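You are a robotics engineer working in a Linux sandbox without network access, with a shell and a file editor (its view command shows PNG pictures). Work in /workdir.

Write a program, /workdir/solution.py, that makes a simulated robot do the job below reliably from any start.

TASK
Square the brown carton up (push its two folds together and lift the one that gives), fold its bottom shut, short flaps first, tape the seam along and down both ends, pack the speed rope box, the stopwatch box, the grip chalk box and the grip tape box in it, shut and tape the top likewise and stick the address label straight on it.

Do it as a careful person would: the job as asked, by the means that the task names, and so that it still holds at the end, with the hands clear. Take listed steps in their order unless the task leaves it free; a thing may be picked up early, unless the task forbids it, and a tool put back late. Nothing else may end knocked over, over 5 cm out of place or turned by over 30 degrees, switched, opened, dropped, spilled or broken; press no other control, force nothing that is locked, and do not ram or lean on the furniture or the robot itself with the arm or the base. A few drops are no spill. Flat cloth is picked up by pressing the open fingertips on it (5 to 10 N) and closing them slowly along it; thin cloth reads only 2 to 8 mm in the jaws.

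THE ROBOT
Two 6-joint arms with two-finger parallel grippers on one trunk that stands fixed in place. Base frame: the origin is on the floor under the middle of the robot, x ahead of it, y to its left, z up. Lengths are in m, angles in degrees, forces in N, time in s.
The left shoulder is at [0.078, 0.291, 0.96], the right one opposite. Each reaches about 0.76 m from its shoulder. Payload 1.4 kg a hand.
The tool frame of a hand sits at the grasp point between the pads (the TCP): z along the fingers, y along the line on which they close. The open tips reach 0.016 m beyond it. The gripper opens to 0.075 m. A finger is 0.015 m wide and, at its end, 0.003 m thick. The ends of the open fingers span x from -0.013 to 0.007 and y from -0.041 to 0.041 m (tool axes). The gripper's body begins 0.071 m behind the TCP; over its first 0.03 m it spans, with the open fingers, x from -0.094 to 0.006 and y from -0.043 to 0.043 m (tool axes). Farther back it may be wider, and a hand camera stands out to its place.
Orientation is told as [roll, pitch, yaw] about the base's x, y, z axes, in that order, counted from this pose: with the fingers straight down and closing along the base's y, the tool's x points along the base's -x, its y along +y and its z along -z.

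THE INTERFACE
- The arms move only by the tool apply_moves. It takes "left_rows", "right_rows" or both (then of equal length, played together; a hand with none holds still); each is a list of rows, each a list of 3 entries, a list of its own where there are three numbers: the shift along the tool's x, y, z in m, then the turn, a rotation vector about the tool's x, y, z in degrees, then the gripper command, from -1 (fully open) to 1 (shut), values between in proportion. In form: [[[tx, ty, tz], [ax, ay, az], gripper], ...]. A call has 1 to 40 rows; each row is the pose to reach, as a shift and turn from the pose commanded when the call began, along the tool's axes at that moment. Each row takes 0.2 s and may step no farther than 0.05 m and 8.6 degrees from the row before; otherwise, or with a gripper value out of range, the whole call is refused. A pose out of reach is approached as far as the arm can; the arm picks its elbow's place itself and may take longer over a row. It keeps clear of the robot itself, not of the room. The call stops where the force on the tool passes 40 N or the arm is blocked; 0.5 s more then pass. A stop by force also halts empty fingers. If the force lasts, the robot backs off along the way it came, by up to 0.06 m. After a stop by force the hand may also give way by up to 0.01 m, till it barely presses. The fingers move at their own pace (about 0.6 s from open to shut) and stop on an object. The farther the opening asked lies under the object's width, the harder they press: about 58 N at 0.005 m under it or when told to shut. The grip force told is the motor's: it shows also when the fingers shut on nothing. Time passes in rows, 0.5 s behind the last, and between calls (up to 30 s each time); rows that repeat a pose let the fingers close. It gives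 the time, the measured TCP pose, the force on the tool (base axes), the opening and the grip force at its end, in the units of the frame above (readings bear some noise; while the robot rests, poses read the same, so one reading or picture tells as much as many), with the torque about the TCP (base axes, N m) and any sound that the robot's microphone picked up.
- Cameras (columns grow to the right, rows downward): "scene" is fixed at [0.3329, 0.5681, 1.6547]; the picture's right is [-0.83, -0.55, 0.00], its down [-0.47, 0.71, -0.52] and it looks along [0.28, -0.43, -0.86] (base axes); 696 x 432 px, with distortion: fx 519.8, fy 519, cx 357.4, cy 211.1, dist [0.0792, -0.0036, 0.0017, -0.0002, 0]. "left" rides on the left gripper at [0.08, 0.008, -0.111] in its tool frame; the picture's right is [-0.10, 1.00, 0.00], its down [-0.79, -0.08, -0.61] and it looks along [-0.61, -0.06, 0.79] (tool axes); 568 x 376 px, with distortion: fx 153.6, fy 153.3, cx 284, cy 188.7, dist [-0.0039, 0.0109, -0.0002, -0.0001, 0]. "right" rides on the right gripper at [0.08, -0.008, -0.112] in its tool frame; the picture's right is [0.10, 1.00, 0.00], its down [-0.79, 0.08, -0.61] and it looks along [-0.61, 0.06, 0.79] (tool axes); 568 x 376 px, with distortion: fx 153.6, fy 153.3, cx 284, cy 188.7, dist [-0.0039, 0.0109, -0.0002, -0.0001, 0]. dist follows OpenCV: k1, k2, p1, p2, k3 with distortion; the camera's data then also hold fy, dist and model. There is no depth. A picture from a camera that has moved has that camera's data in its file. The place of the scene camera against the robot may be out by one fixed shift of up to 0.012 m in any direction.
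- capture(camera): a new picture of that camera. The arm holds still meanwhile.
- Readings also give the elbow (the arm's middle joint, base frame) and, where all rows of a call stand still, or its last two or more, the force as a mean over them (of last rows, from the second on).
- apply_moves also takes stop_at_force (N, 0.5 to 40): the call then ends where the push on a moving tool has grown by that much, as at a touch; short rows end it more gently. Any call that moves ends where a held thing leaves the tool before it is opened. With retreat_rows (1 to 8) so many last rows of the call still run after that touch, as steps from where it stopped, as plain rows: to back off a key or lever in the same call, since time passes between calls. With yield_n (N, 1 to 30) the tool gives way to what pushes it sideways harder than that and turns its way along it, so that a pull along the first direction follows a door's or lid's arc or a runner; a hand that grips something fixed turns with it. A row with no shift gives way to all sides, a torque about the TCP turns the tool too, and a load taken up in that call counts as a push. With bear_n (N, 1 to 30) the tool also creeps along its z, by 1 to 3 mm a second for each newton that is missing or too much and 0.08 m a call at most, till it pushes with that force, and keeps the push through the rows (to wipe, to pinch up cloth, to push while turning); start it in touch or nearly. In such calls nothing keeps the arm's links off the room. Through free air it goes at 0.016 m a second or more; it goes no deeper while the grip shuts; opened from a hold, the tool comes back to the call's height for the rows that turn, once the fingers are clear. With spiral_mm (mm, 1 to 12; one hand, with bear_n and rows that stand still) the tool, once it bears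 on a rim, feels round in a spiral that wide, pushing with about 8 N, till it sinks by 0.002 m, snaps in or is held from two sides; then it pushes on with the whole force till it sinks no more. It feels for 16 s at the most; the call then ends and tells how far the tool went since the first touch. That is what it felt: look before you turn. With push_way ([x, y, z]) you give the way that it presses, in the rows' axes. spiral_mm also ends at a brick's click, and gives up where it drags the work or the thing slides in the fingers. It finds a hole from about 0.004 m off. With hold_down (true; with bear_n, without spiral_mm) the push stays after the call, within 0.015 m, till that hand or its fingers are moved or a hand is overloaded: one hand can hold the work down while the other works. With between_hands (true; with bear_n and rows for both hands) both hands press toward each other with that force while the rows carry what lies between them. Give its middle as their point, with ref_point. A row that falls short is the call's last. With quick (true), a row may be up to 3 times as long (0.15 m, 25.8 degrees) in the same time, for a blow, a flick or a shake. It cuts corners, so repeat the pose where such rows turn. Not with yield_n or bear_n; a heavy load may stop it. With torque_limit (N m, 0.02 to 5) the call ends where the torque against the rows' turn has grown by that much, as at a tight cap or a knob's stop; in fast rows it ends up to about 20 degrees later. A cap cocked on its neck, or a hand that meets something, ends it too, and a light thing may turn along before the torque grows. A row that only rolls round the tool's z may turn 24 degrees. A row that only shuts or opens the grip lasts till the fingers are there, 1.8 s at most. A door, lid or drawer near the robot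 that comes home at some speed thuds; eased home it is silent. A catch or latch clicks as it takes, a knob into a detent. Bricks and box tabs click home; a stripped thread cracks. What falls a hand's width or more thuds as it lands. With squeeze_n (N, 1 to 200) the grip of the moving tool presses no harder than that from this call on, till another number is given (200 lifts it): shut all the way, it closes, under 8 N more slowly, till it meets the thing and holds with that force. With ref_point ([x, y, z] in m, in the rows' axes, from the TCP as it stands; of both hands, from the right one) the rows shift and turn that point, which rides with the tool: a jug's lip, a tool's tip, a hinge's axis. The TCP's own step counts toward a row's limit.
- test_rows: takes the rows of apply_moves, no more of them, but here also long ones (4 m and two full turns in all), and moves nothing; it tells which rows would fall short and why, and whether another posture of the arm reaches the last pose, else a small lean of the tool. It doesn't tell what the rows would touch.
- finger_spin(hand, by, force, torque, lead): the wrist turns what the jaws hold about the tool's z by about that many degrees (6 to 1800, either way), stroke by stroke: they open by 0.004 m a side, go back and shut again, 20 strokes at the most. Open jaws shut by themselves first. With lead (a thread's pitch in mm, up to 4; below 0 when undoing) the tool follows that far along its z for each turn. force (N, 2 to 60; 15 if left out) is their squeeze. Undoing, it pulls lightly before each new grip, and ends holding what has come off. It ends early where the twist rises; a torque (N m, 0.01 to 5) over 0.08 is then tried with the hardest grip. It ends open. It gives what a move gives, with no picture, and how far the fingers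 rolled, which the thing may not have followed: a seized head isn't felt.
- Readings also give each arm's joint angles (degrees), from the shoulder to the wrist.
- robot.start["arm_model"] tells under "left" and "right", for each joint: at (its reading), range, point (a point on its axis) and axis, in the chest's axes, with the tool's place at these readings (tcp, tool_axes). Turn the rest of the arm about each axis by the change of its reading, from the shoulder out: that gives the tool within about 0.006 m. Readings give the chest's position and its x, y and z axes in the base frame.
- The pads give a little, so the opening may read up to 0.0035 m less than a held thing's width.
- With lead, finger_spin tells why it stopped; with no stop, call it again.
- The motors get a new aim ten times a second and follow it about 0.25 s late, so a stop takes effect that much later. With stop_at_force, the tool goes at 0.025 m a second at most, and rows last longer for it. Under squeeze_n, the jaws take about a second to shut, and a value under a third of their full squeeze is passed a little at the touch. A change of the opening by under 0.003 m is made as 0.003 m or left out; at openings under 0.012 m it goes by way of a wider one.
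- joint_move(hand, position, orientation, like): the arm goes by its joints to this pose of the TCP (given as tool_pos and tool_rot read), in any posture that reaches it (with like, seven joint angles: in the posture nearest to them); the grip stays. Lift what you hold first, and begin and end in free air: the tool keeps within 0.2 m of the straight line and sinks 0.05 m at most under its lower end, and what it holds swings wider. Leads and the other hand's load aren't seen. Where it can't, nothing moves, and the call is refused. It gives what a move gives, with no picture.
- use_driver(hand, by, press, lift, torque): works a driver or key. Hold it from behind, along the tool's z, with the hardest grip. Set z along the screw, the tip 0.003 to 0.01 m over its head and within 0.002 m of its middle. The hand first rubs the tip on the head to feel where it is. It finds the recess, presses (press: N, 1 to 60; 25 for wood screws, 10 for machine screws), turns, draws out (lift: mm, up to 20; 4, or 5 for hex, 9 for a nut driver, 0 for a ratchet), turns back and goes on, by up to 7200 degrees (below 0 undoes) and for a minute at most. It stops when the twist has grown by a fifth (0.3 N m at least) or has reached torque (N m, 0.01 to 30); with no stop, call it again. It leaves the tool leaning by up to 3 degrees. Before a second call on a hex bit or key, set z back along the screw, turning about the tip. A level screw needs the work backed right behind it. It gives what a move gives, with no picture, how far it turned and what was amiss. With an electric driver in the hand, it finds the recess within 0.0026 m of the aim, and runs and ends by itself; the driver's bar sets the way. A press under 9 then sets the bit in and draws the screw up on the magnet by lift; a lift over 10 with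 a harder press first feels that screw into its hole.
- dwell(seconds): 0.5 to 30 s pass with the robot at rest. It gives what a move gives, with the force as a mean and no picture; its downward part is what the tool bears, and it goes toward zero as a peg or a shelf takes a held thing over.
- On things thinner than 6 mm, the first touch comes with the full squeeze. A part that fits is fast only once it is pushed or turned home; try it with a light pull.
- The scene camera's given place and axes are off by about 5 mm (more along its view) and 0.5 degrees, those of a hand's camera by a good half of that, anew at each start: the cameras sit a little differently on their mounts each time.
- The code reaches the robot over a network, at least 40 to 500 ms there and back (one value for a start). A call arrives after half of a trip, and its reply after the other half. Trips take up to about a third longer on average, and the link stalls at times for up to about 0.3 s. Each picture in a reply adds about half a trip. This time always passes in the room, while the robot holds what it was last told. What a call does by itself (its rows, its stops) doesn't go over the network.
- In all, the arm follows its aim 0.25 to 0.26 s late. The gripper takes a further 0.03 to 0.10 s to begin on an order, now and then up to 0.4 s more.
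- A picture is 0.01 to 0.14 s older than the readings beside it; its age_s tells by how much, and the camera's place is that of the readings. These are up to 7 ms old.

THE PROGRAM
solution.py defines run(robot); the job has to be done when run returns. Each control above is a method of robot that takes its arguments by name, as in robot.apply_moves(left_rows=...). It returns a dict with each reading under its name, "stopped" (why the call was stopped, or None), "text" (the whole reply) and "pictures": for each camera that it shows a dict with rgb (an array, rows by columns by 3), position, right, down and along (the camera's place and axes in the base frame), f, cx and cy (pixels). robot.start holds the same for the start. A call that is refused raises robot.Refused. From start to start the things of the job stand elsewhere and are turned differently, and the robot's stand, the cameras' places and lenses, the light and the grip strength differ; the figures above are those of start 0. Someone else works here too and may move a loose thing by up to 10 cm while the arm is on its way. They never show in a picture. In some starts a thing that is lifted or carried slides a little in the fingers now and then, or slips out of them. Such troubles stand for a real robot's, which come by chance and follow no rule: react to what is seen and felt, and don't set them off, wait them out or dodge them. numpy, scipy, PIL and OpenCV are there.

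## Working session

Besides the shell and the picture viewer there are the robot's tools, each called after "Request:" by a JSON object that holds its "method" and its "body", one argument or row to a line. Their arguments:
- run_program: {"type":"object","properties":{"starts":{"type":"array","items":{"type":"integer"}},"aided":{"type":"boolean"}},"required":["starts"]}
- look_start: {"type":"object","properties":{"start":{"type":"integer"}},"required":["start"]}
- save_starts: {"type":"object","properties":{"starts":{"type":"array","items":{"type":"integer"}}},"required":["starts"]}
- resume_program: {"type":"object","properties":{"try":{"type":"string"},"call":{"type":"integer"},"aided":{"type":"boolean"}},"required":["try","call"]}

Start 0 reads:
clock: 0.0
left_tool_pos: [0.2912, 0.1613, 1.005]
left_tool_rot: [-0.8, 0.4, -0.3]
left_ft_force: [-0.2, 0.0, -0.5]
left_moment: [-0.07, 0.0, -0.02]
left_width: 0.0749
left_gripper_force: 0.1
left_joint angles: [26.3, 8.0, 0.0, 90.4, 81.5, 89.1, 26.0]
left_elbow: [0.111, 0.275, 1.2212]
right_tool_pos: [0.3154, -0.1027, 0.934]
right_tool_rot: [0.7, 0.0, 0.8]
right_ft_force: [0.5, 1.2, 0.4]
right_moment: [0.02, -0.01, 0.02]
right_width: 0.0749
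right_gripper_force: 0.0
right_joint angles: [33.2, 19.4, 0.0, 92.3, 68.0, 89.4, 32.4]
right_elbow: [0.1498, -0.241, 1.209]
chest position: [-0.0001, 0.0, 0.96]
chest axes: [[1.0, 0.0, 0.0], [0.0, 1.0, 0.0], [0.0, 0.0, 1.0]]
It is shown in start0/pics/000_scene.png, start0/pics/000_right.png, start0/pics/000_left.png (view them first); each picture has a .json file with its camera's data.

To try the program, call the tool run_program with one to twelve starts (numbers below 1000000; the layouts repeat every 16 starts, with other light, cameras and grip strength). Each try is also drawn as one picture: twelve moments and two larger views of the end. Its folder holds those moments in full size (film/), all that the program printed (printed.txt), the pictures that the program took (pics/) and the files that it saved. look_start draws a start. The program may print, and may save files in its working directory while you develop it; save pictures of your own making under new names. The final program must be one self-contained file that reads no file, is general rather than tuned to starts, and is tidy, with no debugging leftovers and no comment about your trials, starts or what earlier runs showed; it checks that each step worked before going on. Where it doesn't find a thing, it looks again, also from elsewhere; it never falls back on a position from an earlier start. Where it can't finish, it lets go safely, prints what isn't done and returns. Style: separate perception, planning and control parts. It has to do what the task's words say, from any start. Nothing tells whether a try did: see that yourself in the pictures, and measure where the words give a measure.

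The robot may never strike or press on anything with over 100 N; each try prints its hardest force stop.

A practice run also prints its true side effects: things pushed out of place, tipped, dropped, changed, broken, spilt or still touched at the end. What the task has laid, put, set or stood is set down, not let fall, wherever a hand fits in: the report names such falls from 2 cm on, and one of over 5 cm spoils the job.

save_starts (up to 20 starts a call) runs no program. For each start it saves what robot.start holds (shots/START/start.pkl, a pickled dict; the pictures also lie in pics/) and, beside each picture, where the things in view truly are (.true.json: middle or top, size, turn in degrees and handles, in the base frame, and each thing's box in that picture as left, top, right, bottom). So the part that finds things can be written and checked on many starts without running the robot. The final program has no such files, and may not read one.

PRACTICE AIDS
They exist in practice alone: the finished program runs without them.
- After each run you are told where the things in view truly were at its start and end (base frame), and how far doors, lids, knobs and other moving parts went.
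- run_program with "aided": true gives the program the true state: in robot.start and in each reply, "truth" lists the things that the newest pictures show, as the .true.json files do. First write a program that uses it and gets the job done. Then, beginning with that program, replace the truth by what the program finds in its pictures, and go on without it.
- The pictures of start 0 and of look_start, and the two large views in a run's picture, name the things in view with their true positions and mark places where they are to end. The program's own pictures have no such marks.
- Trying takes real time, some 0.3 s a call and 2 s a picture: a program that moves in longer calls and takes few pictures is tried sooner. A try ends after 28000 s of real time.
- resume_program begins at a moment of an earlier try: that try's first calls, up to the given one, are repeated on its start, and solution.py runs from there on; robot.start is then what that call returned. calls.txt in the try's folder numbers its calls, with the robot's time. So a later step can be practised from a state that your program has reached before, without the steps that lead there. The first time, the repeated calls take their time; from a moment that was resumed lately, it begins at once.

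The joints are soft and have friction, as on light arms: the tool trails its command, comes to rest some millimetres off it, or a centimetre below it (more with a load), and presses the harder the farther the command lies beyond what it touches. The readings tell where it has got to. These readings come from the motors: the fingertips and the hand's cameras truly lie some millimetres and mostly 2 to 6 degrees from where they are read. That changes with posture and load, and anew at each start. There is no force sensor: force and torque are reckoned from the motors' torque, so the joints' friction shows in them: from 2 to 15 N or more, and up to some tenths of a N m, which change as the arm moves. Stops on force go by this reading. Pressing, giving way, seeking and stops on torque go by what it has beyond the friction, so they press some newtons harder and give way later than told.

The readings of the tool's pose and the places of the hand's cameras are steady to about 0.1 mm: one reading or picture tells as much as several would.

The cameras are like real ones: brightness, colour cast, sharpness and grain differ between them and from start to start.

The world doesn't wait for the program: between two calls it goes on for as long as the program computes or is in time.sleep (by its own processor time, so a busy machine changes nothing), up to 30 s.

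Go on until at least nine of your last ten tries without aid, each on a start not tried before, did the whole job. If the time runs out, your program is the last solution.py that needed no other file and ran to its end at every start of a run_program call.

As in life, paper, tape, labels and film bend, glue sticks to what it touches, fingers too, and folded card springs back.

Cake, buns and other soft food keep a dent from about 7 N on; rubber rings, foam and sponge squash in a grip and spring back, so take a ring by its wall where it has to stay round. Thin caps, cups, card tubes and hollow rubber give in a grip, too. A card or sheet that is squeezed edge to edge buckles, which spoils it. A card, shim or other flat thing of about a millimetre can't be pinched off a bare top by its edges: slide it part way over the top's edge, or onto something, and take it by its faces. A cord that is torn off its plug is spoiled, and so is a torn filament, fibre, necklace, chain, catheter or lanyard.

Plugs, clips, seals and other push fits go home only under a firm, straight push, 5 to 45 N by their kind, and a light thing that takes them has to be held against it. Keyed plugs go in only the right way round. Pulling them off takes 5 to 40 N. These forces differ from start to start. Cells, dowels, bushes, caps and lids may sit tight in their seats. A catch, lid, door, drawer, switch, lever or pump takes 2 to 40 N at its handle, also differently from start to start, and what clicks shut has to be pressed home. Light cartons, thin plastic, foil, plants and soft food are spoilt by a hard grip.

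```bash
cd /workdir; ls -laR . | head -50; cat start0/pics/*.json; nproc; free -g; python3 -V; pip list 2>/dev/null
```

```text
.:
total 16
drwxr-xr-x  4 agent agent 4096 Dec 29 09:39 .
drwxr-xr-x 22 root  root  4096 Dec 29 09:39 ..
drwxr-xr-x  2 agent agent 4096 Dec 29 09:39 pics
drwxr-xr-x  3 agent agent 4096 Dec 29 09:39 start0

./pics:
total 8
drwxr-xr-x 2 agent agent 4096 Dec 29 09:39 .
drwxr-xr-x 4 agent agent 4096 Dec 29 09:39 ..

./start0:
total 12
drwxr-xr-x 3 agent agent 4096 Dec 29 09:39 .
drwxr-xr-x 4 agent agent 4096 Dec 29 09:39 ..
drwxr-xr-x 2 agent agent 4096 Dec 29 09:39 pics

./start0/pics:
total 1096
drwxr-xr-x 2 agent agent   4096 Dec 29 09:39 .
drwxr-xr-x 3 agent agent   4096 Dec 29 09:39 ..
-rw-r--r-- 1 agent agent    278 Jan  1  1970 000_left.json
-rw-r--r-- 1 agent agent 275777 Jan  1  1970 000_left.png
-rw-r--r-- 1 agent agent    277 Jan  1  1970 000_right.json
-rw-r--r-- 1 agent agent 333770 Jan  1  1970 000_right.png
-rw-r--r-- 1 agent agent    276 Jan  1  1970 000_scene.json
-rw-r--r-- 1 agent agent 486199 Jan  1  1970 000_scene.png
{"position": [0.2112, 0.1733, 1.1178], "right": [0.1034, 0.9945, -0.0139], "down": [0.79, -0.0736, 0.6087], "along": [0.6043, -0.0739, -0.7933], "f": 153.6, "cx": 284.0, "cy": 188.7, "fy": 153.3, "dist": [-0.0039, 0.0109, -0.0002, -0.0001, 0], "model": "radial", "age_s": 0.031}{"position": [0.235, -0.1129, 1.0463], "right": [-0.1109, 0.9937, 0.013], "down": [0.7865, 0.0798, 0.6125], "along": [0.6076, 0.0781, -0.7904], "f": 153.6, "cx": 284.0, "cy": 188.7, "fy": 153.3, "dist": [-0.0039, 0.0109, -0.0002, -0.0001, 0], "model": "radial", "age_s": 0.025}{"position": [0.3329, 0.5681, 1.6547], "right": [-0.8338, -0.552, 0.0], "down": [-0.4731, 0.7146, -0.5152], "along": [0.2844, -0.4296, -0.857], "f": 519.8, "cx": 357.4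, "cy": 211.1, "fy": 519.0, "dist": [0.0792, -0.0036, 0.0017, -0.0002, 0], "model": "radial", "age_s": 0.089}2
               total        used        free      shared  buff/cache   available
Mem:               3           0           3           0           0           3
Swap:              0           0           0
Python 3.13.15
```

View /workdir/start0/pics/000_scene.png

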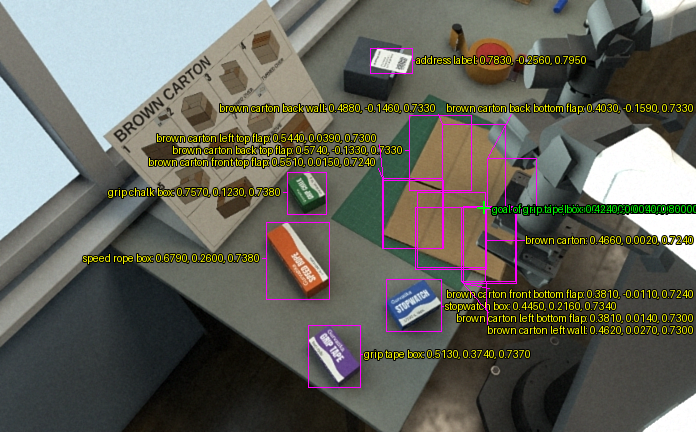

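View /workdir/start0/pics/000_left.png

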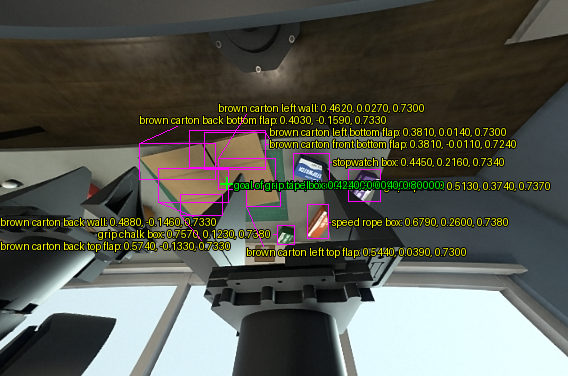

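View /workdir/start0/pics/000_right.png

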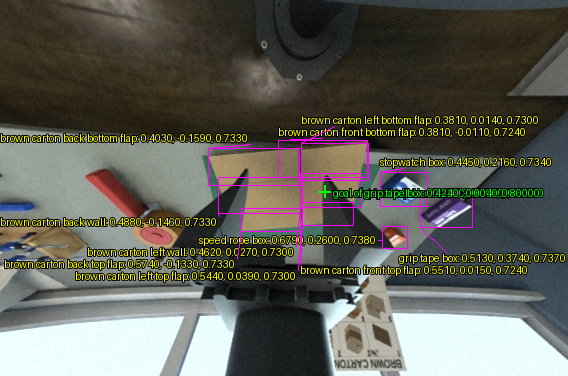

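Request:
{"method": "save_starts", "body": {
  "starts": [0,1,2,3,4,5,6,7,8,9,10,11,12,13,14,15]
}}

```text
shots/0: start.pkl, pics/000_scene.true.json, pics/000_right.true.json, pics/000_left.true.json
shots/1: start.pkl, pics/000_scene.true.json, pics/000_right.true.json, pics/000_left.true.json
shots/2: start.pkl, pics/000_scene.true.json, pics/000_right.true.json, pics/000_left.true.json
shots/3: start.pkl, pics/000_scene.true.json, pics/000_right.true.json, pics/000_left.true.json
shots/4: start.pkl, pics/000_scene.true.json, pics/000_right.true.json, pics/000_left.true.json
shots/5: start.pkl, pics/000_scene.true.json, pics/000_right.true.json, pics/000_left.true.json
shots/6: start.pkl, pics/000_scene.true.json, pics/000_right.true.json, pics/000_left.true.json
shots/7: start.pkl, pics/000_scene.true.json, pics/000_right.true.json, pics/000_left.true.json
shots/8: start.pkl, pics/000_scene.true.json, pics/000_right.true.json, pics/000_left.true.json
shots/9: start.pkl, pics/000_scene.true.json, pics/000_right.true.json, pics/000_left.true.json
shots/10: start.pkl, pics/000_scene.true.json, pics/000_right.true.json, pics/000_left.true.json
shots/11: start.pkl, pics/000_scene.true.json, pics/000_right.true.json, pics/000_left.true.json
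shots/12: start.pkl, pics/000_scene.true.json, pics/000_right.true.json, pics/000_left.true.json
shots/13: start.pkl, pics/000_scene.true.json, pics/000_right.true.json, pics/000_left.true.json
shots/14: start.pkl, pics/000_scene.true.json, pics/000_right.true.json, pics/000_left.true.json
shots/15: start.pkl, pics/000_scene.true.json, pics/000_right.true.json, pics/000_left.true.json
```

```bash
cd /workdir; python3 - <<'E'
import json,pickle
for c in ['scene','right','left']:
    d=json.load(open(f'shots/0/pics/000_{c}.true.json'))
    print(c, type(d))
    for t in (d if isinstance(d,list) else d.items()): print('  ',t)
s=pickle.load(open('shots/0/start.pkl','rb'))
for k,v in s.items():
    if k=='pictures': print({c:list(p.keys()) for c,p in v.items()})
    else: print(k,':',v)
E
```

```text
scene <class 'dict'>
   ('time_s', 0.0)
   ('things', [{'name': 'brown carton', 'centre': [0.466, 0.002, 0.724], 'size': [0.2, 0.096, 0.004], 'yaw': -81.0, 'tilt': 0, 'foot_top_z': [0.722, 0.725], 'box': [415, 207, 486, 269]}, {'name': 'speed rope box', 'centre': [0.679, 0.26, 0.738], 'size': [0.15, 0.048, 0.036], 'yaw': -22.0, 'tilt': 0, 'foot_top_z': [0.72, 0.756], 'box': [266, 222, 329, 299]}, {'name': 'brown carton inside', 'top': [0.424, -0.004, 0.8], 'size': [0.188, 0.138], 'yaw': -81.0}, {'name': 'stopwatch box', 'centre': [0.445, 0.216, 0.734], 'size': [0.085, 0.056, 0.028], 'yaw': -116.0, 'tilt': 0, 'foot_top_z': [0.72, 0.748], 'box': [386, 279, 441, 331]}, {'name': 'grip chalk box', 'centre': [0.757, 0.123, 0.738], 'size': [0.07, 0.052, 0.036], 'yaw': -25.0, 'tilt': 0, 'foot_top_z': [0.72, 0.756], 'box': [287, 172, 326, 214]}, {'name': 'grip tape box', 'centre': [0.513, 0.374, 0.737], 'size': [0.09, 0.046, 0.034], 'yaw': 161.0, 'tilt': 0, 'foot_top_z': [0.72, 0.754],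 'box': [308, 325, 360, 387]}, {'name': 'address label', 'centre': [0.783, -0.256, 0.795], 'size': [0.06, 0.085, 0.0], 'yaw': -75.0, 'tilt': 0, 'foot_top_z': [0.794, 0.796], 'box': [370, 48, 412, 73]}, {'name': 'brown carton back bottom flap', 'centre': [0.403, -0.159, 0.733], 'handles': [[0.378, -0.196, 0.733]], 'moves': 'turns', 'axis': [0.15, -0.99, 0.0], 'pivot': [0.441, -0.153, 0.733], 'now': 0.0, 'shut_open': [90.0, 0.0], 'box': [487, 158, 536, 209]}, {'name': 'brown carton front bottom flap', 'centre': [0.381, -0.011, 0.724], 'handles': [[0.346, 0.017, 0.724]], 'moves': 'turns', 'axis': [-0.15, 0.99, 0.0], 'pivot': [0.418, -0.005, 0.724], 'now': 0.0, 'shut_open': [90.0, 0.0], 'box': [463, 206, 516, 283]}, {'name': 'brown carton left bottom flap', 'centre': [0.381, 0.014, 0.73], 'handles': [[0.355, -0.014, 0.731]], 'moves': 'turns', 'axis': [0.15, -0.99, 0.03], 'pivot': [0.419, 0.02, 0.73], 'now': 0.0, 'shut_open': [90.0, 0.0], 'box': [461, 207, 515, 281]}, {'name': 'brown carton back wall', 'centre': [0.488, -0.146, 0.733], 'moves': 'turns', 'axis': [-0.99, -0.15, 0.0], 'pivot': [0.503, -0.245, 0.731], 'now': 178.0, 'shut_open': [90.0, 0.0], 'box': [442, 124, 505, 207]}, {'name': 'brown carton left wall', 'centre': [0.462, 0.027, 0.73], 'moves': 'turns', 'axis': [-0.99, -0.15, 0.0], 'pivot': [0.473, -0.047, 0.731], 'now': 2.0, 'shut_open': [90.0, 0.0], 'box': [417, 192, 485, 267]}, {'name': 'brown carton back top flap', 'centre': [0.574, -0.133, 0.733], 'handles': [[0.603, -0.129, 0.733]], 'moves': 'turns', 'axis': [-0.15, 0.99, 0.0], 'pivot': [0.536, -0.139, 0.733], 'now': 0.0, 'shut_open': [90.0, 0.0], 'box': [409, 115, 471, 190]}, {'name': 'brown carton front top flap', 'centre': [0.551, 0.015, 0.724], 'handles': [[0.581, 0.019, 0.724]], 'moves': 'turns', 'axis':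 [0.15, -0.99, 0.0], 'pivot': [0.514, 0.009, 0.724], 'now': 0.0, 'shut_open': [90.0, 0.0], 'box': [382, 178, 442, 248]}, {'name': 'brown carton left top flap', 'centre': [0.544, 0.039, 0.73], 'handles': [[0.573, 0.043, 0.73]], 'moves': 'turns', 'axis': [-0.15, 0.99, -0.03], 'pivot': [0.506, 0.033, 0.73], 'now': 0.0, 'shut_open': [90.0, 0.0], 'box': [383, 180, 443, 248]}])
right <class 'dict'>
   ('time_s', 0.0)
   ('things', [{'name': 'brown carton', 'centre': [0.466, 0.002, 0.724], 'size': [0.2, 0.096, 0.004], 'yaw': -81.0, 'tilt': 0, 'foot_top_z': [0.722, 0.725]}, {'name': 'speed rope box', 'centre': [0.679, 0.26, 0.738], 'size': [0.15, 0.048, 0.036], 'yaw': -22.0, 'tilt': 0, 'foot_top_z': [0.72, 0.756], 'box': [382, 226, 407, 248]}, {'name': 'brown carton inside', 'top': [0.424, -0.004, 0.8], 'size': [0.188, 0.138], 'yaw': -81.0}, {'name': 'stopwatch box', 'centre': [0.445, 0.216, 0.734], 'size': [0.085, 0.056, 0.028], 'yaw': -116.0, 'tilt': 0, 'foot_top_z': [0.72, 0.748], 'box': [380, 172, 427, 206]}, {'name': 'grip chalk box', 'centre': [0.757, 0.123, 0.738], 'size': [0.07, 0.052, 0.036], 'yaw': -25.0, 'tilt': 0, 'foot_top_z': [0.72, 0.756]}, {'name': 'grip tape box', 'centre': [0.513, 0.374, 0.737], 'size': [0.09, 0.046, 0.034], 'yaw': 161.0, 'tilt': 0, 'foot_top_z': [0.72, 0.754], 'box': [420, 194, 472, 227]}, {'name': 'address label', 'centre': [0.783, -0.256, 0.795], 'size': [0.06, 0.085, 0.0], 'yaw': -75.0, 'tilt': 0, 'foot_top_z': [0.794, 0.796]}, {'name': 'brown carton back bottom flap', 'centre': [0.403, -0.159, 0.733], 'handles': [[0.378, -0.196, 0.733]], 'moves': 'turns', 'axis': [0.15, -0.99, 0.0], 'pivot': [0.441, -0.153, 0.733], 'now': 0.0, 'shut_open': [90.0, 0.0], 'box': [208, 148, 299, 185]}, {'name': 'brown carton front bottom flap', 'centre': [0.381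, -0.011, 0.724], 'handles': [[0.346, 0.017, 0.724]], 'moves': 'turns', 'axis': [-0.15, 0.99, 0.0], 'pivot': [0.418, -0.005, 0.724], 'now': 0.0, 'shut_open': [90.0, 0.0], 'box': [278, 140, 367, 177]}, {'name': 'brown carton left bottom flap', 'centre': [0.381, 0.014, 0.73], 'handles': [[0.355, -0.014, 0.731]], 'moves': 'turns', 'axis': [0.15, -0.99, 0.03], 'pivot': [0.419, 0.02, 0.73], 'now': 0.0, 'shut_open': [90.0, 0.0], 'box': [301, 143, 368, 180]}, {'name': 'brown carton back wall', 'centre': [0.488, -0.146, 0.733], 'moves': 'turns', 'axis': [-0.99, -0.15, 0.0], 'pivot': [0.503, -0.245, 0.731], 'now': 178.0, 'shut_open': [90.0, 0.0], 'box': [218, 177, 302, 213]}, {'name': 'brown carton left wall', 'centre': [0.462, 0.027, 0.73], 'moves': 'turns', 'axis': [-0.99, -0.15, 0.0], 'pivot': [0.473, -0.047, 0.731], 'now': 2.0, 'shut_open': [90.0, 0.0], 'box': [300, 173, 361, 207]}, {'name': 'brown carton back top flap', 'centre': [0.574, -0.133, 0.733], 'handles': [[0.603, -0.129, 0.733]], 'moves': 'turns', 'axis': [-0.15, 0.99, 0.0], 'pivot': [0.536, -0.139, 0.733], 'now': 0.0, 'shut_open': [90.0, 0.0], 'box': [241, 208, 300, 231]}, {'name': 'brown carton front top flap', 'centre': [0.551, 0.015, 0.724], 'handles': [[0.581, 0.019, 0.724]], 'moves': 'turns', 'axis': [0.15, -0.99, 0.0], 'pivot': [0.514, 0.009, 0.724], 'now': 0.0, 'shut_open': [90.0, 0.0], 'box': [300, 208, 302, 224]}, {'name': 'brown carton left top flap', 'centre': [0.544, 0.039, 0.73], 'handles': [[0.573, 0.043, 0.73]], 'moves': 'turns', 'axis': [-0.15, 0.99, -0.03], 'pivot': [0.506, 0.033, 0.73], 'now': 0.0, 'shut_open': [90.0, 0.0], 'box': [302, 202, 353, 225]}])
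left <class 'dict'>
   ('time_s', 0.0)
   ('things', [{'name': 'brown carton', 'centre': [0.466, 0.002, 0.724], 'size': [0.2, 0.096, 0.004], 'yaw': -81.0, 'tilt': 0, 'foot_top_z': [0.722, 0.725]}, {'name': 'speed rope box', 'centre': [0.679, 0.26, 0.738], 'size': [0.15, 0.048, 0.036], 'yaw': -22.0, 'tilt': 0, 'foot_top_z': [0.72, 0.756], 'box': [307, 204, 328, 238]}, {'name': 'brown carton inside', 'top': [0.424, -0.004, 0.8], 'size': [0.188, 0.138], 'yaw': -81.0}, {'name': 'stopwatch box', 'centre': [0.445, 0.216, 0.734], 'size': [0.085, 0.056, 0.028], 'yaw': -116.0, 'tilt': 0, 'foot_top_z': [0.72, 0.748], 'box': [293, 153, 329, 183]}, {'name': 'grip chalk box', 'centre': [0.757, 0.123, 0.738], 'size': [0.07, 0.052, 0.036], 'yaw': -25.0, 'tilt': 0, 'foot_top_z': [0.72, 0.756], 'box': [277, 225, 294, 244]}, {'name': 'grip tape box', 'centre': [0.513, 0.374, 0.737], 'size': [0.09, 0.046, 0.034], 'yaw': 161.0, 'tilt': 0, 'foot_top_z': [0.72, 0.754], 'box': [348, 169, 380, 201]}, {'name': 'address label', 'centre': [0.783, -0.256, 0.795], 'size': [0.06, 0.085, 0.0], 'yaw': -75.0, 'tilt': 0, 'foot_top_z': [0.794, 0.796]}, {'name': 'brown carton back bottom flap', 'centre': [0.403, -0.159, 0.733], 'handles': [[0.378, -0.196, 0.733]], 'moves': 'turns', 'axis': [0.15, -0.99, 0.0], 'pivot': [0.441, -0.153, 0.733], 'now': 0.0, 'shut_open': [90.0, 0.0], 'box': [139, 143, 215, 179]}, {'name': 'brown carton front bottom flap', 'centre': [0.381, -0.011, 0.724], 'handles': [[0.346, 0.017, 0.724]], 'moves': 'turns', 'axis': [-0.15, 0.99, 0.0], 'pivot': [0.418, -0.005, 0.724], 'now': 0.0, 'shut_open': [90.0, 0.0], 'box': [189, 130, 265, 167]}, {'name': 'brown carton left bottom flap', 'centre': [0.381, 0.014, 0.73], 'handles': [[0.355, -0.014, 0.731]], 'moves': 'turns', 'axis': [0.15, -0.99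, 0.03], 'pivot': [0.419, 0.02, 0.73], 'now': 0.0, 'shut_open': [90.0, 0.0], 'box': [204, 132, 265, 169]}, {'name': 'brown carton back wall', 'centre': [0.488, -0.146, 0.733], 'moves': 'turns', 'axis': [-0.99, -0.15, 0.0], 'pivot': [0.503, -0.245, 0.731], 'now': 178.0, 'shut_open': [90.0, 0.0], 'box': [158, 168, 228, 202]}, {'name': 'brown carton left wall', 'centre': [0.462, 0.027, 0.73], 'moves': 'turns', 'axis': [-0.99, -0.15, 0.0], 'pivot': [0.473, -0.047, 0.731], 'now': 2.0, 'shut_open': [90.0, 0.0], 'box': [218, 158, 275, 189]}, {'name': 'brown carton back top flap', 'centre': [0.574, -0.133, 0.733], 'handles': [[0.603, -0.129, 0.733]], 'moves': 'turns', 'axis': [-0.15, 0.99, 0.0], 'pivot': [0.536, -0.139, 0.733], 'now': 0.0, 'shut_open': [90.0, 0.0], 'box': [180, 194, 222, 215]}, {'name': 'brown carton front top flap', 'centre': [0.551, 0.015, 0.724], 'handles': [[0.581, 0.019, 0.724]], 'moves': 'turns', 'axis': [0.15, -0.99, 0.0], 'pivot': [0.514, 0.009, 0.724], 'now': 0.0, 'shut_open': [90.0, 0.0]}, {'name': 'brown carton left top flap', 'centre': [0.544, 0.039, 0.73], 'handles': [[0.573, 0.043, 0.73]], 'moves': 'turns', 'axis': [-0.15, 0.99, -0.03], 'pivot': [0.506, 0.033, 0.73], 'now': 0.0, 'shut_open': [90.0, 0.0], 'box': [246, 184, 280, 206]}])
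stopped : None
text : clock: 0.0
left_tool_pos: [0.2912, 0.1613, 1.005]
left_tool_rot: [-0.8, 0.4, -0.3]
left_ft_force: [-0.2, 0.0, -0.5]
left_moment: [-0.07, 0.0, -0.02]
left_width: 0.0749
left_gripper_force: 0.1
left_joint angles: [26.3, 8.0, 0.0, 90.4, 81.5, 89.1, 26.0]
left_elbow: [0.111, 0.275, 1.2212]
right_tool_pos: [0.3154, -0.1027, 0.934]
right_tool_rot: [0.7, 0.0, 0.8]
right_ft_force: [0.5, 1.2, 0.4]
right_moment: [0.02, -0.01, 0.02]
right_width: 0.0749
right_gripper_force: 0.0
right_joint angles: [33.2, 19.4, 0.0, 92.3, 68.0, 89.4, 32.4]
right_elbow: [0.1498, -0.241, 1.209]
chest position: [-0.0001, 0.0, 0.96]
chest axes: [[1.0, 0.0, 0.0], [0.0, 1.0, 0.0], [0.0, 0.0, 1.0]]
clock : 0.0
left_tool_pos : [0.2912, 0.1613, 1.005]
left_tool_rot : [-0.8, 0.4, -0.3]
left_ft_force : [-0.2, 0.0, -0.5]
left_moment : [-0.07, 0.0, -0.02]
left_width : 0.0749
left_gripper_force : 0.1
left_joint angles : [26.3, 8.0, 0.0, 90.4, 81.5, 89.1, 26.0]
left_elbow : [0.111, 0.275, 1.2212]
right_tool_pos : [0.3154, -0.1027, 0.934]
right_tool_rot : [0.7, 0.0, 0.8]
right_ft_force : [0.5, 1.2, 0.4]
right_moment : [0.02, -0.01, 0.02]
right_width : 0.0749
right_gripper_force : 0.0
right_joint angles : [33.2, 19.4, 0.0, 92.3, 68.0, 89.4, 32.4]
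right_elbow : [0.1498, -0.241, 1.209]
chest position : [-0.0001, 0.0, 0.96]
chest axes : [[1.0, 0.0, 0.0], [0.0, 1.0, 0.0], [0.0, 0.0, 1.0]]
{'scene': ['position', 'right', 'down', 'along', 'f', 'cx', 'cy', 'fy', 'dist', 'model', 'age_s', 'rgb'], 'right': ['position', 'right', 'down', 'along', 'f', 'cx', 'cy', 'fy', 'dist', 'model', 'age_s', 'rgb'], 'left': ['position', 'right', 'down', 'along', 'f', 'cx', 'cy', 'fy', 'dist', 'model', 'age_s', 'rgb']}
arm_model : {'left': {'at': [26.3, 8.02, 0.0, 90.41, 81.54, 89.14, 25.96], 'range': [[-148.0, 173.0], [-88.0, 118.0], [0.0, 0.0], [2.0, 175.0], [-88.0, 88.0], [2.0, 178.0], [-118.0, 118.0]], 'point': [[0.06, 0.3, -0.0409], [0.0779, 0.2911, 0.0], [0.0779, 0.2911, 0.0], [0.1109, 0.2748, 0.2614], [0.3361, 0.1635, 0.2848], [0.3715, 0.146, 0.2109], [0.3359, 0.163, 0.1755]], 'axis': [[0.0, 0.0, -1.0], [0.4431, 0.8965, 0.0], [0.0, 0.0, 0.0], [0.4431, 0.8965, 0.0], [0.4431, 0.8965, 0.0], [0.8965, -0.4431, 0.0005], [0.0062, 0.0137, 0.9999]], 'slides': [False, False, False, False, False, False, False], 'tcp': [0.2911, 0.1615, 0.0448], 'tool_axes': [[-1.0, 0.0061, 0.0062], [0.006, 0.9999, -0.0138], [-0.0062, -0.0137, -0.9999]]}, 'right': {'at': [33.19, 19.36, 0.0, 92.3, 68.0, 89.37, 32.4], 'range': [[-148.0, 173.0], [-88.0, 118.0], [0.0, 0.0], [2.0, 175.0], [-88.0, 88.0], [2.0, 178.0], [-118.0, 118.0]], 'point': [[0.06, -0.3, -0.0409], [0.0767, -0.289, 0.0], [0.0767, -0.289, 0.0], [0.15, -0.2411, 0.2491], [0.3591, -0.1044, 0.2144], [0.3925, -0.0825, 0.1407], [0.3594, -0.1037, 0.1051]], 'axis': [[0.0, 0.0, 1.0], [-0.5474, 0.8369, 0.0], [0.0, 0.0, 0.0], [-0.5474, 0.8369, 0.0], [-0.5474, 0.8369, 0.0], [-0.8369, -0.5474, -0.006], [-0.001, 0.0125, -0.9999]], 'slides': [False, False, False, False, False, False, False], 'tcp': [0.3153, -0.1027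, -0.0258], 'tool_axes': [[-0.9999, -0.0138, 0.0008], [-0.0137, 0.9998, 0.0125], [-0.001, 0.0125, -0.9999]]}}
```

```bash
cd /workdir; mkdir -p v; python3 - <<'E'
import cv2,numpy as np
for b in range(4):
    ims=[cv2.imread(f'shots/{i}/pics/000_scene.png') for i in range(4*b,4*b+4)]
    cv2.imwrite(f'v/sc{b}.png',np.vstack([np.hstack(ims[:2]),np.hstack(ims[2:])]))
E
```

```text
(no output)
```

View /workdir/v/sc0.png

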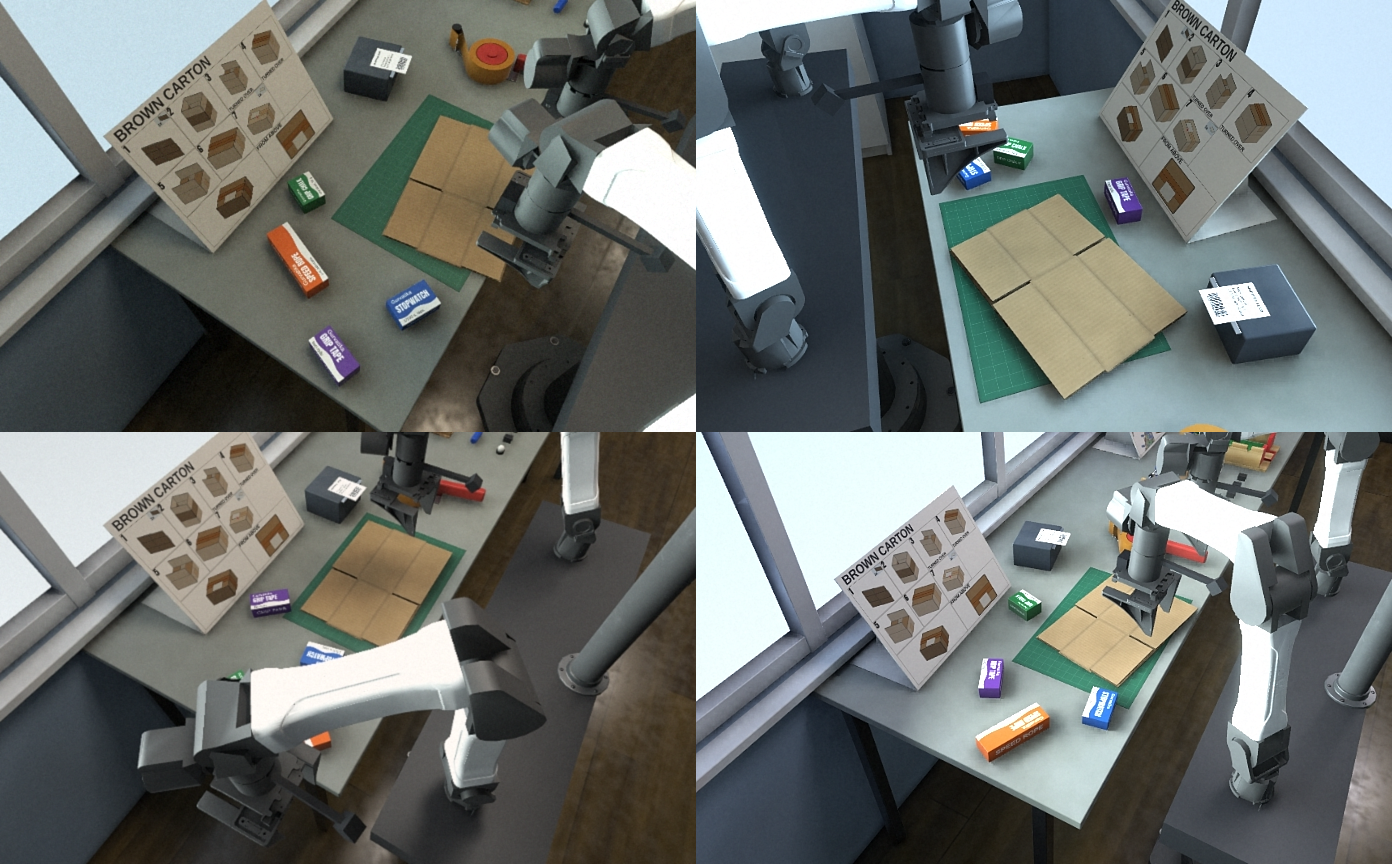

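View /workdir/v/sc1.png

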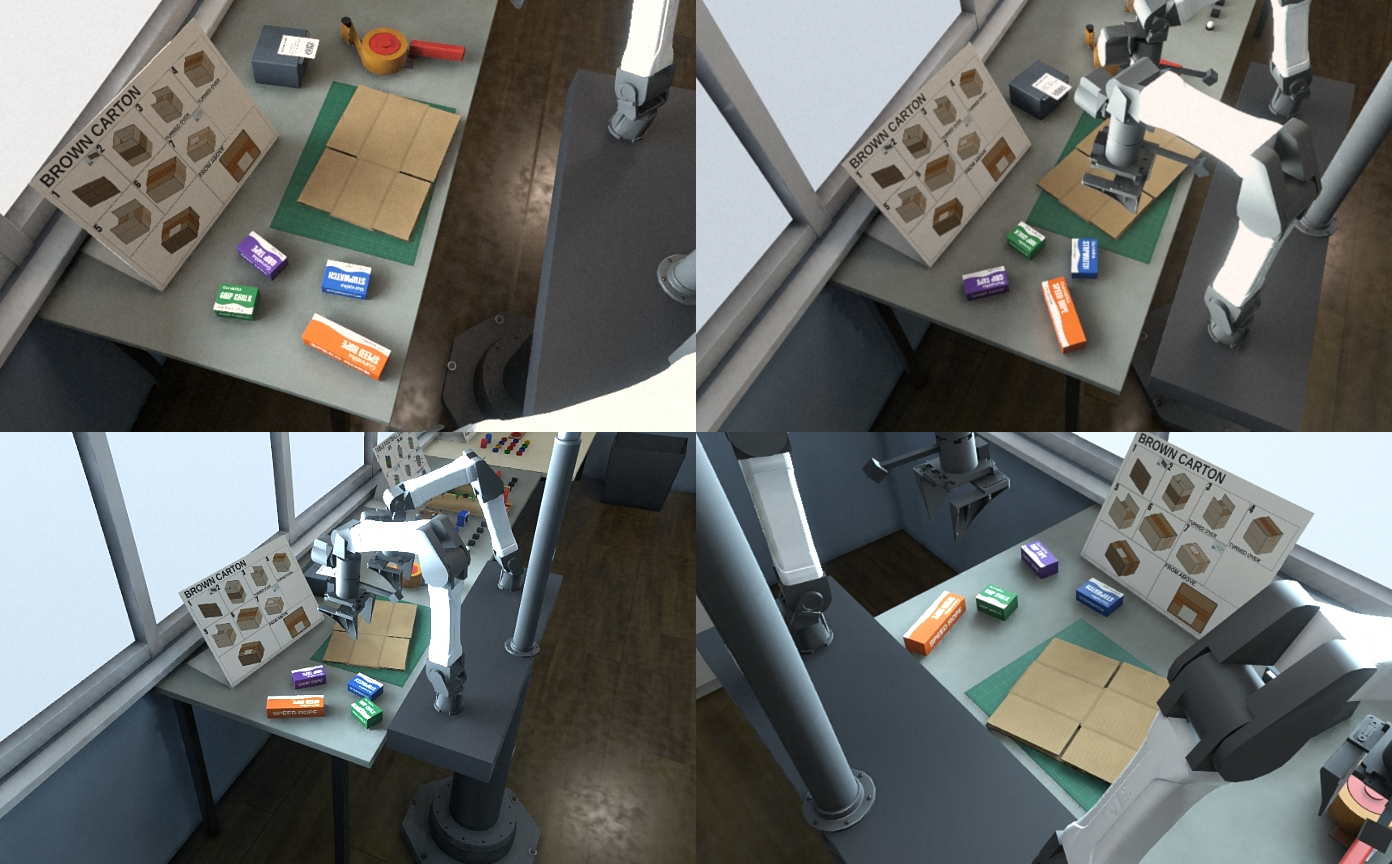

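View /workdir/v/sc2.png

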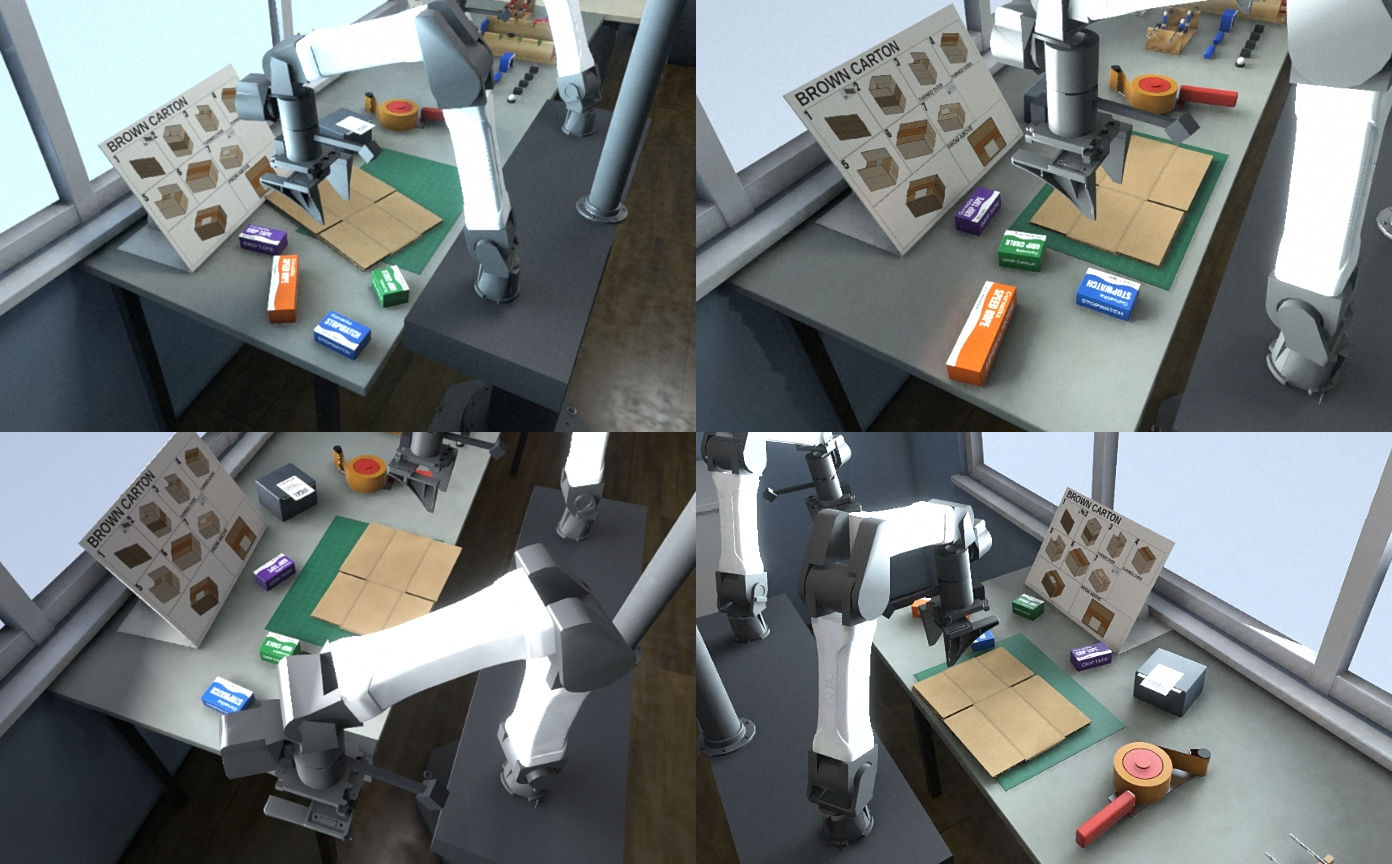

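View /workdir/v/sc3.png

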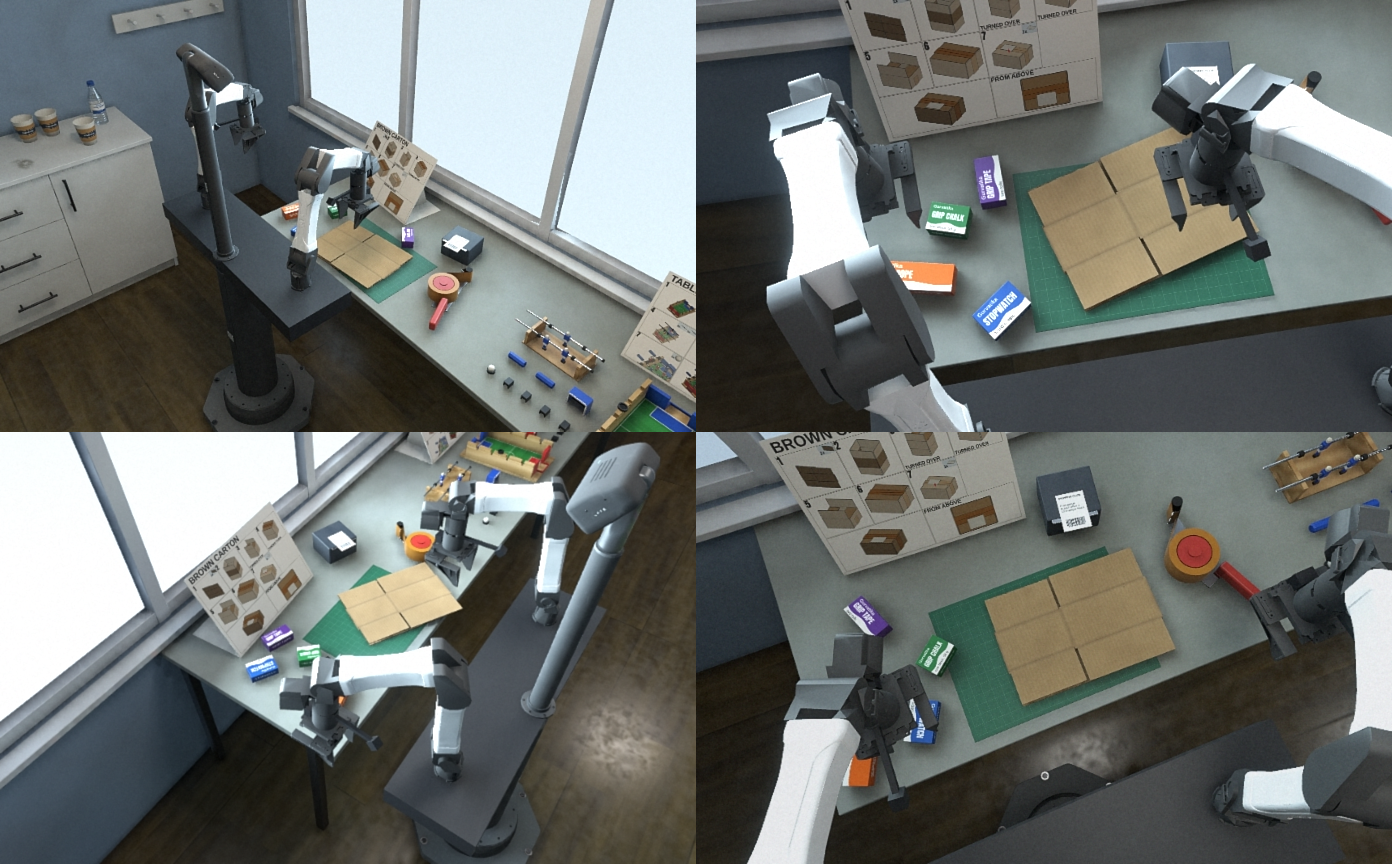

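```bash
cd /workdir; python3 - <<'E'
import json,pickle
for i in range(16):
    T={}
    for c in ['scene','right','left']:
        d=json.load(open(f'shots/{i}/pics/000_{c}.true.json'))
        for t in d['things']: T[t['name']]=t
    s=pickle.load(open(f'shots/{i}/start.pkl','rb'))
    print(i,'cam',s['pictures']['scene']['position'],s['pictures']['scene']['f'],s['pictures']['scene']['rgb'].shape,s['pictures']['left']['f'],s['pictures']['left']['rgb'].shape,'chest',s['chest position'])
    print('    ',' | '.join(f"{n.replace('brown carton','C').replace(' box','')} {t.get('centre',t.get('top'))} {t.get('yaw')}" for n,t in T.items() if 'moves' not in t and 'inside' not in n))
    if i in (0,1,2,3,7): print('    ',[ (n,t['size']) for n,t in T.items() if 'size' in t])
E
```

```text
0 cam [0.3329 0.5681 1.6547] 519.8 (432, 696, 3) 153.6 (376, 568, 3) chest [-0.0001, 0.0, 0.96]
     C [0.466, 0.002, 0.724] -81.0 | speed rope [0.679, 0.26, 0.738] -22.0 | stopwatch [0.445, 0.216, 0.734] -116.0 | grip chalk [0.757, 0.123, 0.738] -25.0 | grip tape [0.513, 0.374, 0.737] 161.0 | address label [0.783, -0.256, 0.795] -75.0
     [('brown carton', [0.2, 0.096, 0.004]), ('speed rope box', [0.15, 0.048, 0.036]), ('brown carton inside', [0.188, 0.138]), ('stopwatch box', [0.085, 0.056, 0.028]), ('grip chalk box', [0.07, 0.052, 0.036]), ('grip tape box', [0.09, 0.046, 0.034]), ('address label', [0.06, 0.085, 0.0])]
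1 cam [ 0.2792 -0.7309  1.473 ] 533.2 (432, 696, 3) 153.6 (376, 568, 3) chest [0.0001, 0.0001, 0.96]
     C [0.435, -0.14, 0.724] -70.0 | speed rope [0.369, 0.236, 0.738] 163.0 | stopwatch [0.359, 0.11, 0.734] 106.0 | grip chalk [0.458, 0.129, 0.738] -37.0 | grip tape [0.627, -0.068, 0.737] -94.0 | address label [0.678, -0.369, 0.795] -96.0
     [('brown carton', [0.2, 0.096, 0.004]), ('speed rope box', [0.15, 0.048, 0.036]), ('brown carton inside', [0.188, 0.138]), ('stopwatch box', [0.085, 0.056, 0.028]), ('grip chalk box', [0.07, 0.052, 0.036]), ('grip tape box', [0.09, 0.046, 0.034]), ('address label', [0.06, 0.085, 0.0])]
2 cam [0.1125 0.5648 1.6162] 462.5 (432, 696, 3) 153.6 (376, 568, 3) chest [0.0001, 0.0001, 0.9602]
     C [0.435, -0.045, 0.724] -90.0 | speed rope [0.387, 0.276, 0.738] 138.0 | stopwatch [0.434, 0.149, 0.734] 12.0 | grip chalk [0.543, 0.303, 0.738] 156.0 | grip tape [0.623, 0.078, 0.738] -139.0 | address label [0.636, -0.31, 0.795] -90.0 | red tape gun [0.464, -0.476, 0.749] 10.0
     [('brown carton', [0.2, 0.096, 0.004]), ('speed rope box', [0.15, 0.048, 0.036]), ('brown carton inside', [0.188, 0.138]), ('stopwatch box', [0.085, 0.056, 0.028]), ('grip chalk box', [0.07, 0.052, 0.036]), ('grip tape box', [0.09, 0.046, 0.034]), ('address label', [0.06, 0.085, 0.0]), ('red tape gun', [0.307, 0.125, 0.058])]
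3 cam [0.0887 0.9259 1.7088] 580.2 (432, 696, 3) 153.6 (376, 568, 3) chest [-0.0002, -0.0002, 0.96]
     C [0.482, -0.024, 0.724] -102.0 | speed rope [0.516, 0.324, 0.738] 65.0 | stopwatch [0.387, 0.178, 0.735] 100.0 | grip chalk [0.701, -0.032, 0.738] -16.0 | grip tape [0.638, 0.22, 0.737] 117.0 | address label [0.746, -0.263, 0.795] -77.0 | red tape gun [0.51, -0.42, 0.749] 1.0
     [('brown carton', [0.2, 0.096, 0.004]), ('speed rope box', [0.15, 0.048, 0.036]), ('brown carton inside', [0.188, 0.138]), ('stopwatch box', [0.085, 0.056, 0.028]), ('grip chalk box', [0.07, 0.052, 0.036]), ('grip tape box', [0.09, 0.046, 0.034]), ('address label', [0.06, 0.085, 0.0]), ('red tape gun', [0.307, 0.125, 0.058])]
4 cam [0.372  0.5212 1.7112] 556.9 (432, 696, 3) 153.6 (376, 568, 3) chest [-0.0, -0.0001, 0.96]
     C [0.519, -0.117, 0.724] -96.0 | speed rope [0.462, 0.234, 0.738] -10.0 | stopwatch [0.499, 0.11, 0.734] 5.0 | grip chalk [0.677, 0.211, 0.738] -171.0 | grip tape [0.669, 0.11, 0.737] -22.0 | address label [0.768, -0.39, 0.795] -82.0 | red tape gun [0.551, -0.494, 0.749] 6.0 | game ball [0.455, -0.815, 0.733] 90.0 | bearing clip [0.455, -0.879, 0.729] -90.0 | rod grip [0.545, -0.842, 0.73] -32.0
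5 cam [0.1682 0.8132 1.8345] 580.2 (432, 696, 3) 153.6 (376, 568, 3) chest [-0.0002, 0.0, 0.96]
     C [0.406, -0.024, 0.724] -109.0 | speed rope [0.364, 0.33, 0.738] 129.0 | stopwatch [0.37, 0.187, 0.735] 110.0 | grip chalk [0.507, 0.194, 0.738] -17.0 | grip tape [0.543, 0.324, 0.737] 36.0 | address label [0.619, -0.237, 0.795] -106.0 | label feeder [0.658, -0.248, 0.757] -106.0
6 cam [-0.1742  1.3077  1.8144] 580.2 (432, 696, 3) 153.6 (376, 568, 3) chest [0.0002, -0.0001, 0.9599]
     C [0.398, 0.011, 0.724] -75.0 | speed rope [0.458, 0.352, 0.738] 28.0 | stopwatch [0.324, 0.199, 0.734] -13.0 | grip chalk [0.277, 0.293, 0.738] 153.0 | grip tape [0.486, 0.231, 0.737] 42.0 | address label [0.658, -0.239, 0.795] -85.0 | red tape gun [0.401, -0.421, 0.749] 11.0
7 cam [-0.0995 -0.4726  1.5595] 580.2 (432, 696, 3) 153.6 (376, 568, 3) chest [-0.0001, 0.0, 0.9601]
     C [0.366, 0.0, 0.724] -72.0 | speed rope [0.295, 0.314, 0.738] -157.0 | stopwatch [0.599, 0.151, 0.734] 96.0 | grip chalk [0.424, 0.28, 0.738] -72.0 | grip tape [0.588, 0.331, 0.737] -101.0 | address label [0.627, -0.277, 0.795] -103.0 | red tape gun [0.518, -0.465, 0.749] 2.0 | game ball [0.305, -0.715, 0.733] 90.0 | rod grip [0.395, -0.742, 0.73] -32.0
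     [('brown carton', [0.2, 0.096, 0.004]), ('speed rope box', [0.15, 0.048, 0.036]), ('brown carton inside', [0.188, 0.138]), ('stopwatch box', [0.085, 0.056, 0.028]), ('grip chalk box', [0.07, 0.052, 0.036]), ('grip tape box', [0.09, 0.046, 0.034]), ('address label', [0.06, 0.085, 0.0]), ('red tape gun', [0.307, 0.125, 0.058]), ('game ball', [0.02, 0.02, 0.02]), ('rod grip', [0.02, 0.02, 0.056])]
8 cam [-0.07    1.0111  1.518 ] 580.2 (432, 696, 3) 153.6 (376, 568, 3) chest [0.0001, -0.0, 0.9599]
     C [0.39, 0.089, 0.724] -19.0 | speed rope [0.444, 0.363, 0.738] 121.0 | stopwatch [0.288, 0.41, 0.734] 177.0 | grip chalk [0.266, 0.265, 0.738] -44.0 | grip tape [0.566, 0.263, 0.737] -171.0 | address label [0.589, -0.187, 0.795] -101.0 | red tape gun [0.516, -0.394, 0.749] 14.0 | game ball [0.305, -0.665, 0.733] 90.0 | rod grip [0.395, -0.692, 0.73] -32.0 | label feeder [0.629, -0.195, 0.757] -101.0 | bearing clip [0.305, -0.729, 0.729] -90.0 | striker rod [0.49, -0.742, 0.763] 90.0
9 cam [0.1495 0.716  1.3672] 532.5 (432, 696, 3) 153.6 (376, 568, 3) chest [0.0, -0.0, 0.96]
     C [0.385, 0.005, 0.724] -90.0 | speed rope [0.447, 0.346, 0.738] 101.0 | stopwatch [0.315, 0.2, 0.734] 3.0 | grip chalk [0.476, 0.181, 0.738] 15.0 | grip tape [0.598, 0.126, 0.737] -85.0 | address label [0.586, -0.26, 0.795] -90.0 | red tape gun [0.414, -0.426, 0.749] 10.0 | game ball [0.305, -0.715, 0.733] 90.0
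10 cam [0.1798 0.6585 1.5987] 502.4 (432, 696, 3) 153.6 (376, 568, 3) chest [-0.0001, 0.0002, 0.9601]
     C [0.423, -0.068, 0.724] -94.0 | speed rope [0.388, 0.155, 0.738] 1.0 | stopwatch [0.612, 0.281, 0.734] -6.0 | grip chalk [0.568, 0.14, 0.738] 2.0 | grip tape [0.684, -0.065, 0.737] 67.0 | address label [0.737, -0.311, 0.795] -117.0
11 cam [-0.002  -0.9108  1.5965] 580.2 (432, 696, 3) 153.6 (376, 568, 3) chest [0.0, -0.0, 0.9601]
     C [0.441, 0.006, 0.724] -88.0 | speed rope [0.506, 0.332, 0.738] 135.0 | stopwatch [0.53, 0.17, 0.735] -103.0 | grip chalk [0.704, 0.21, 0.738] 110.0 | grip tape [0.709, -0.061, 0.737] -12.0 | address label [0.737, -0.268, 0.795] -71.0
12 cam [-0.6972 -1.502   2.1567] 580.2 (432, 696, 3) 153.6 (376, 568, 3) chest [-0.0, 0.0, 0.9599]
     C [0.404, -0.101, 0.724] -85.0 | speed rope [0.399, 0.189, 0.738] -15.0 | stopwatch [0.326, 0.07, 0.734] 14.0 | grip chalk [0.511, 0.079, 0.738] 163.0 | grip tape [0.606, -0.246, 0.738] -134.0 | address label [0.67, -0.438, 0.795] -81.0
13 cam [0.0972 0.1817 1.7281] 579.1 (432, 696, 3) 153.6 (376, 568, 3) chest [0.0001, 0.0, 0.9598]
     C [0.402, 0.04, 0.724] -74.0 | speed rope [0.36, 0.389, 0.738] -102.0 | stopwatch [0.279, 0.241, 0.734] -53.0 | grip chalk [0.454, 0.314, 0.738] -107.0 | grip tape [0.518, 0.232, 0.737] 2.0 | address label [0.62, -0.181, 0.795] -97.0 | red tape gun [0.467, -0.393, 0.749] 18.0
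14 cam [-0.1251  0.9632  2.1668] 580.2 (432, 696, 3) 153.6 (376, 568, 3) chest [-0.0001, 0.0001, 0.9598]
     speed rope [0.452, 0.237, 0.738] 102.0 | stopwatch [0.707, 0.259, 0.734] 60.0 | grip chalk [0.615, 0.142, 0.738] 45.0 | grip tape [0.742, 0.14, 0.737] -109.0 | address label [0.802, -0.301, 0.795] -109.0
15 cam [ 0.2257 -0.0461  1.7719] 502.0 (432, 696, 3) 153.6 (376, 568, 3) chest [-0.0001, 0.0001, 0.9602]
     C [0.488, -0.127, 0.724] -91.0 | speed rope [0.411, 0.294, 0.738] 156.0 | stopwatch [0.414, 0.172, 0.734] 153.0 | grip chalk [0.531, 0.101, 0.74] -50.0 | grip tape [0.661, 0.208, 0.737] -159.0 | address label [0.706, -0.279, 0.795] -99.0 | red tape gun [0.501, -0.509, 0.749] 22.0 | game ball [0.405, -0.765, 0.733] 90.0
```

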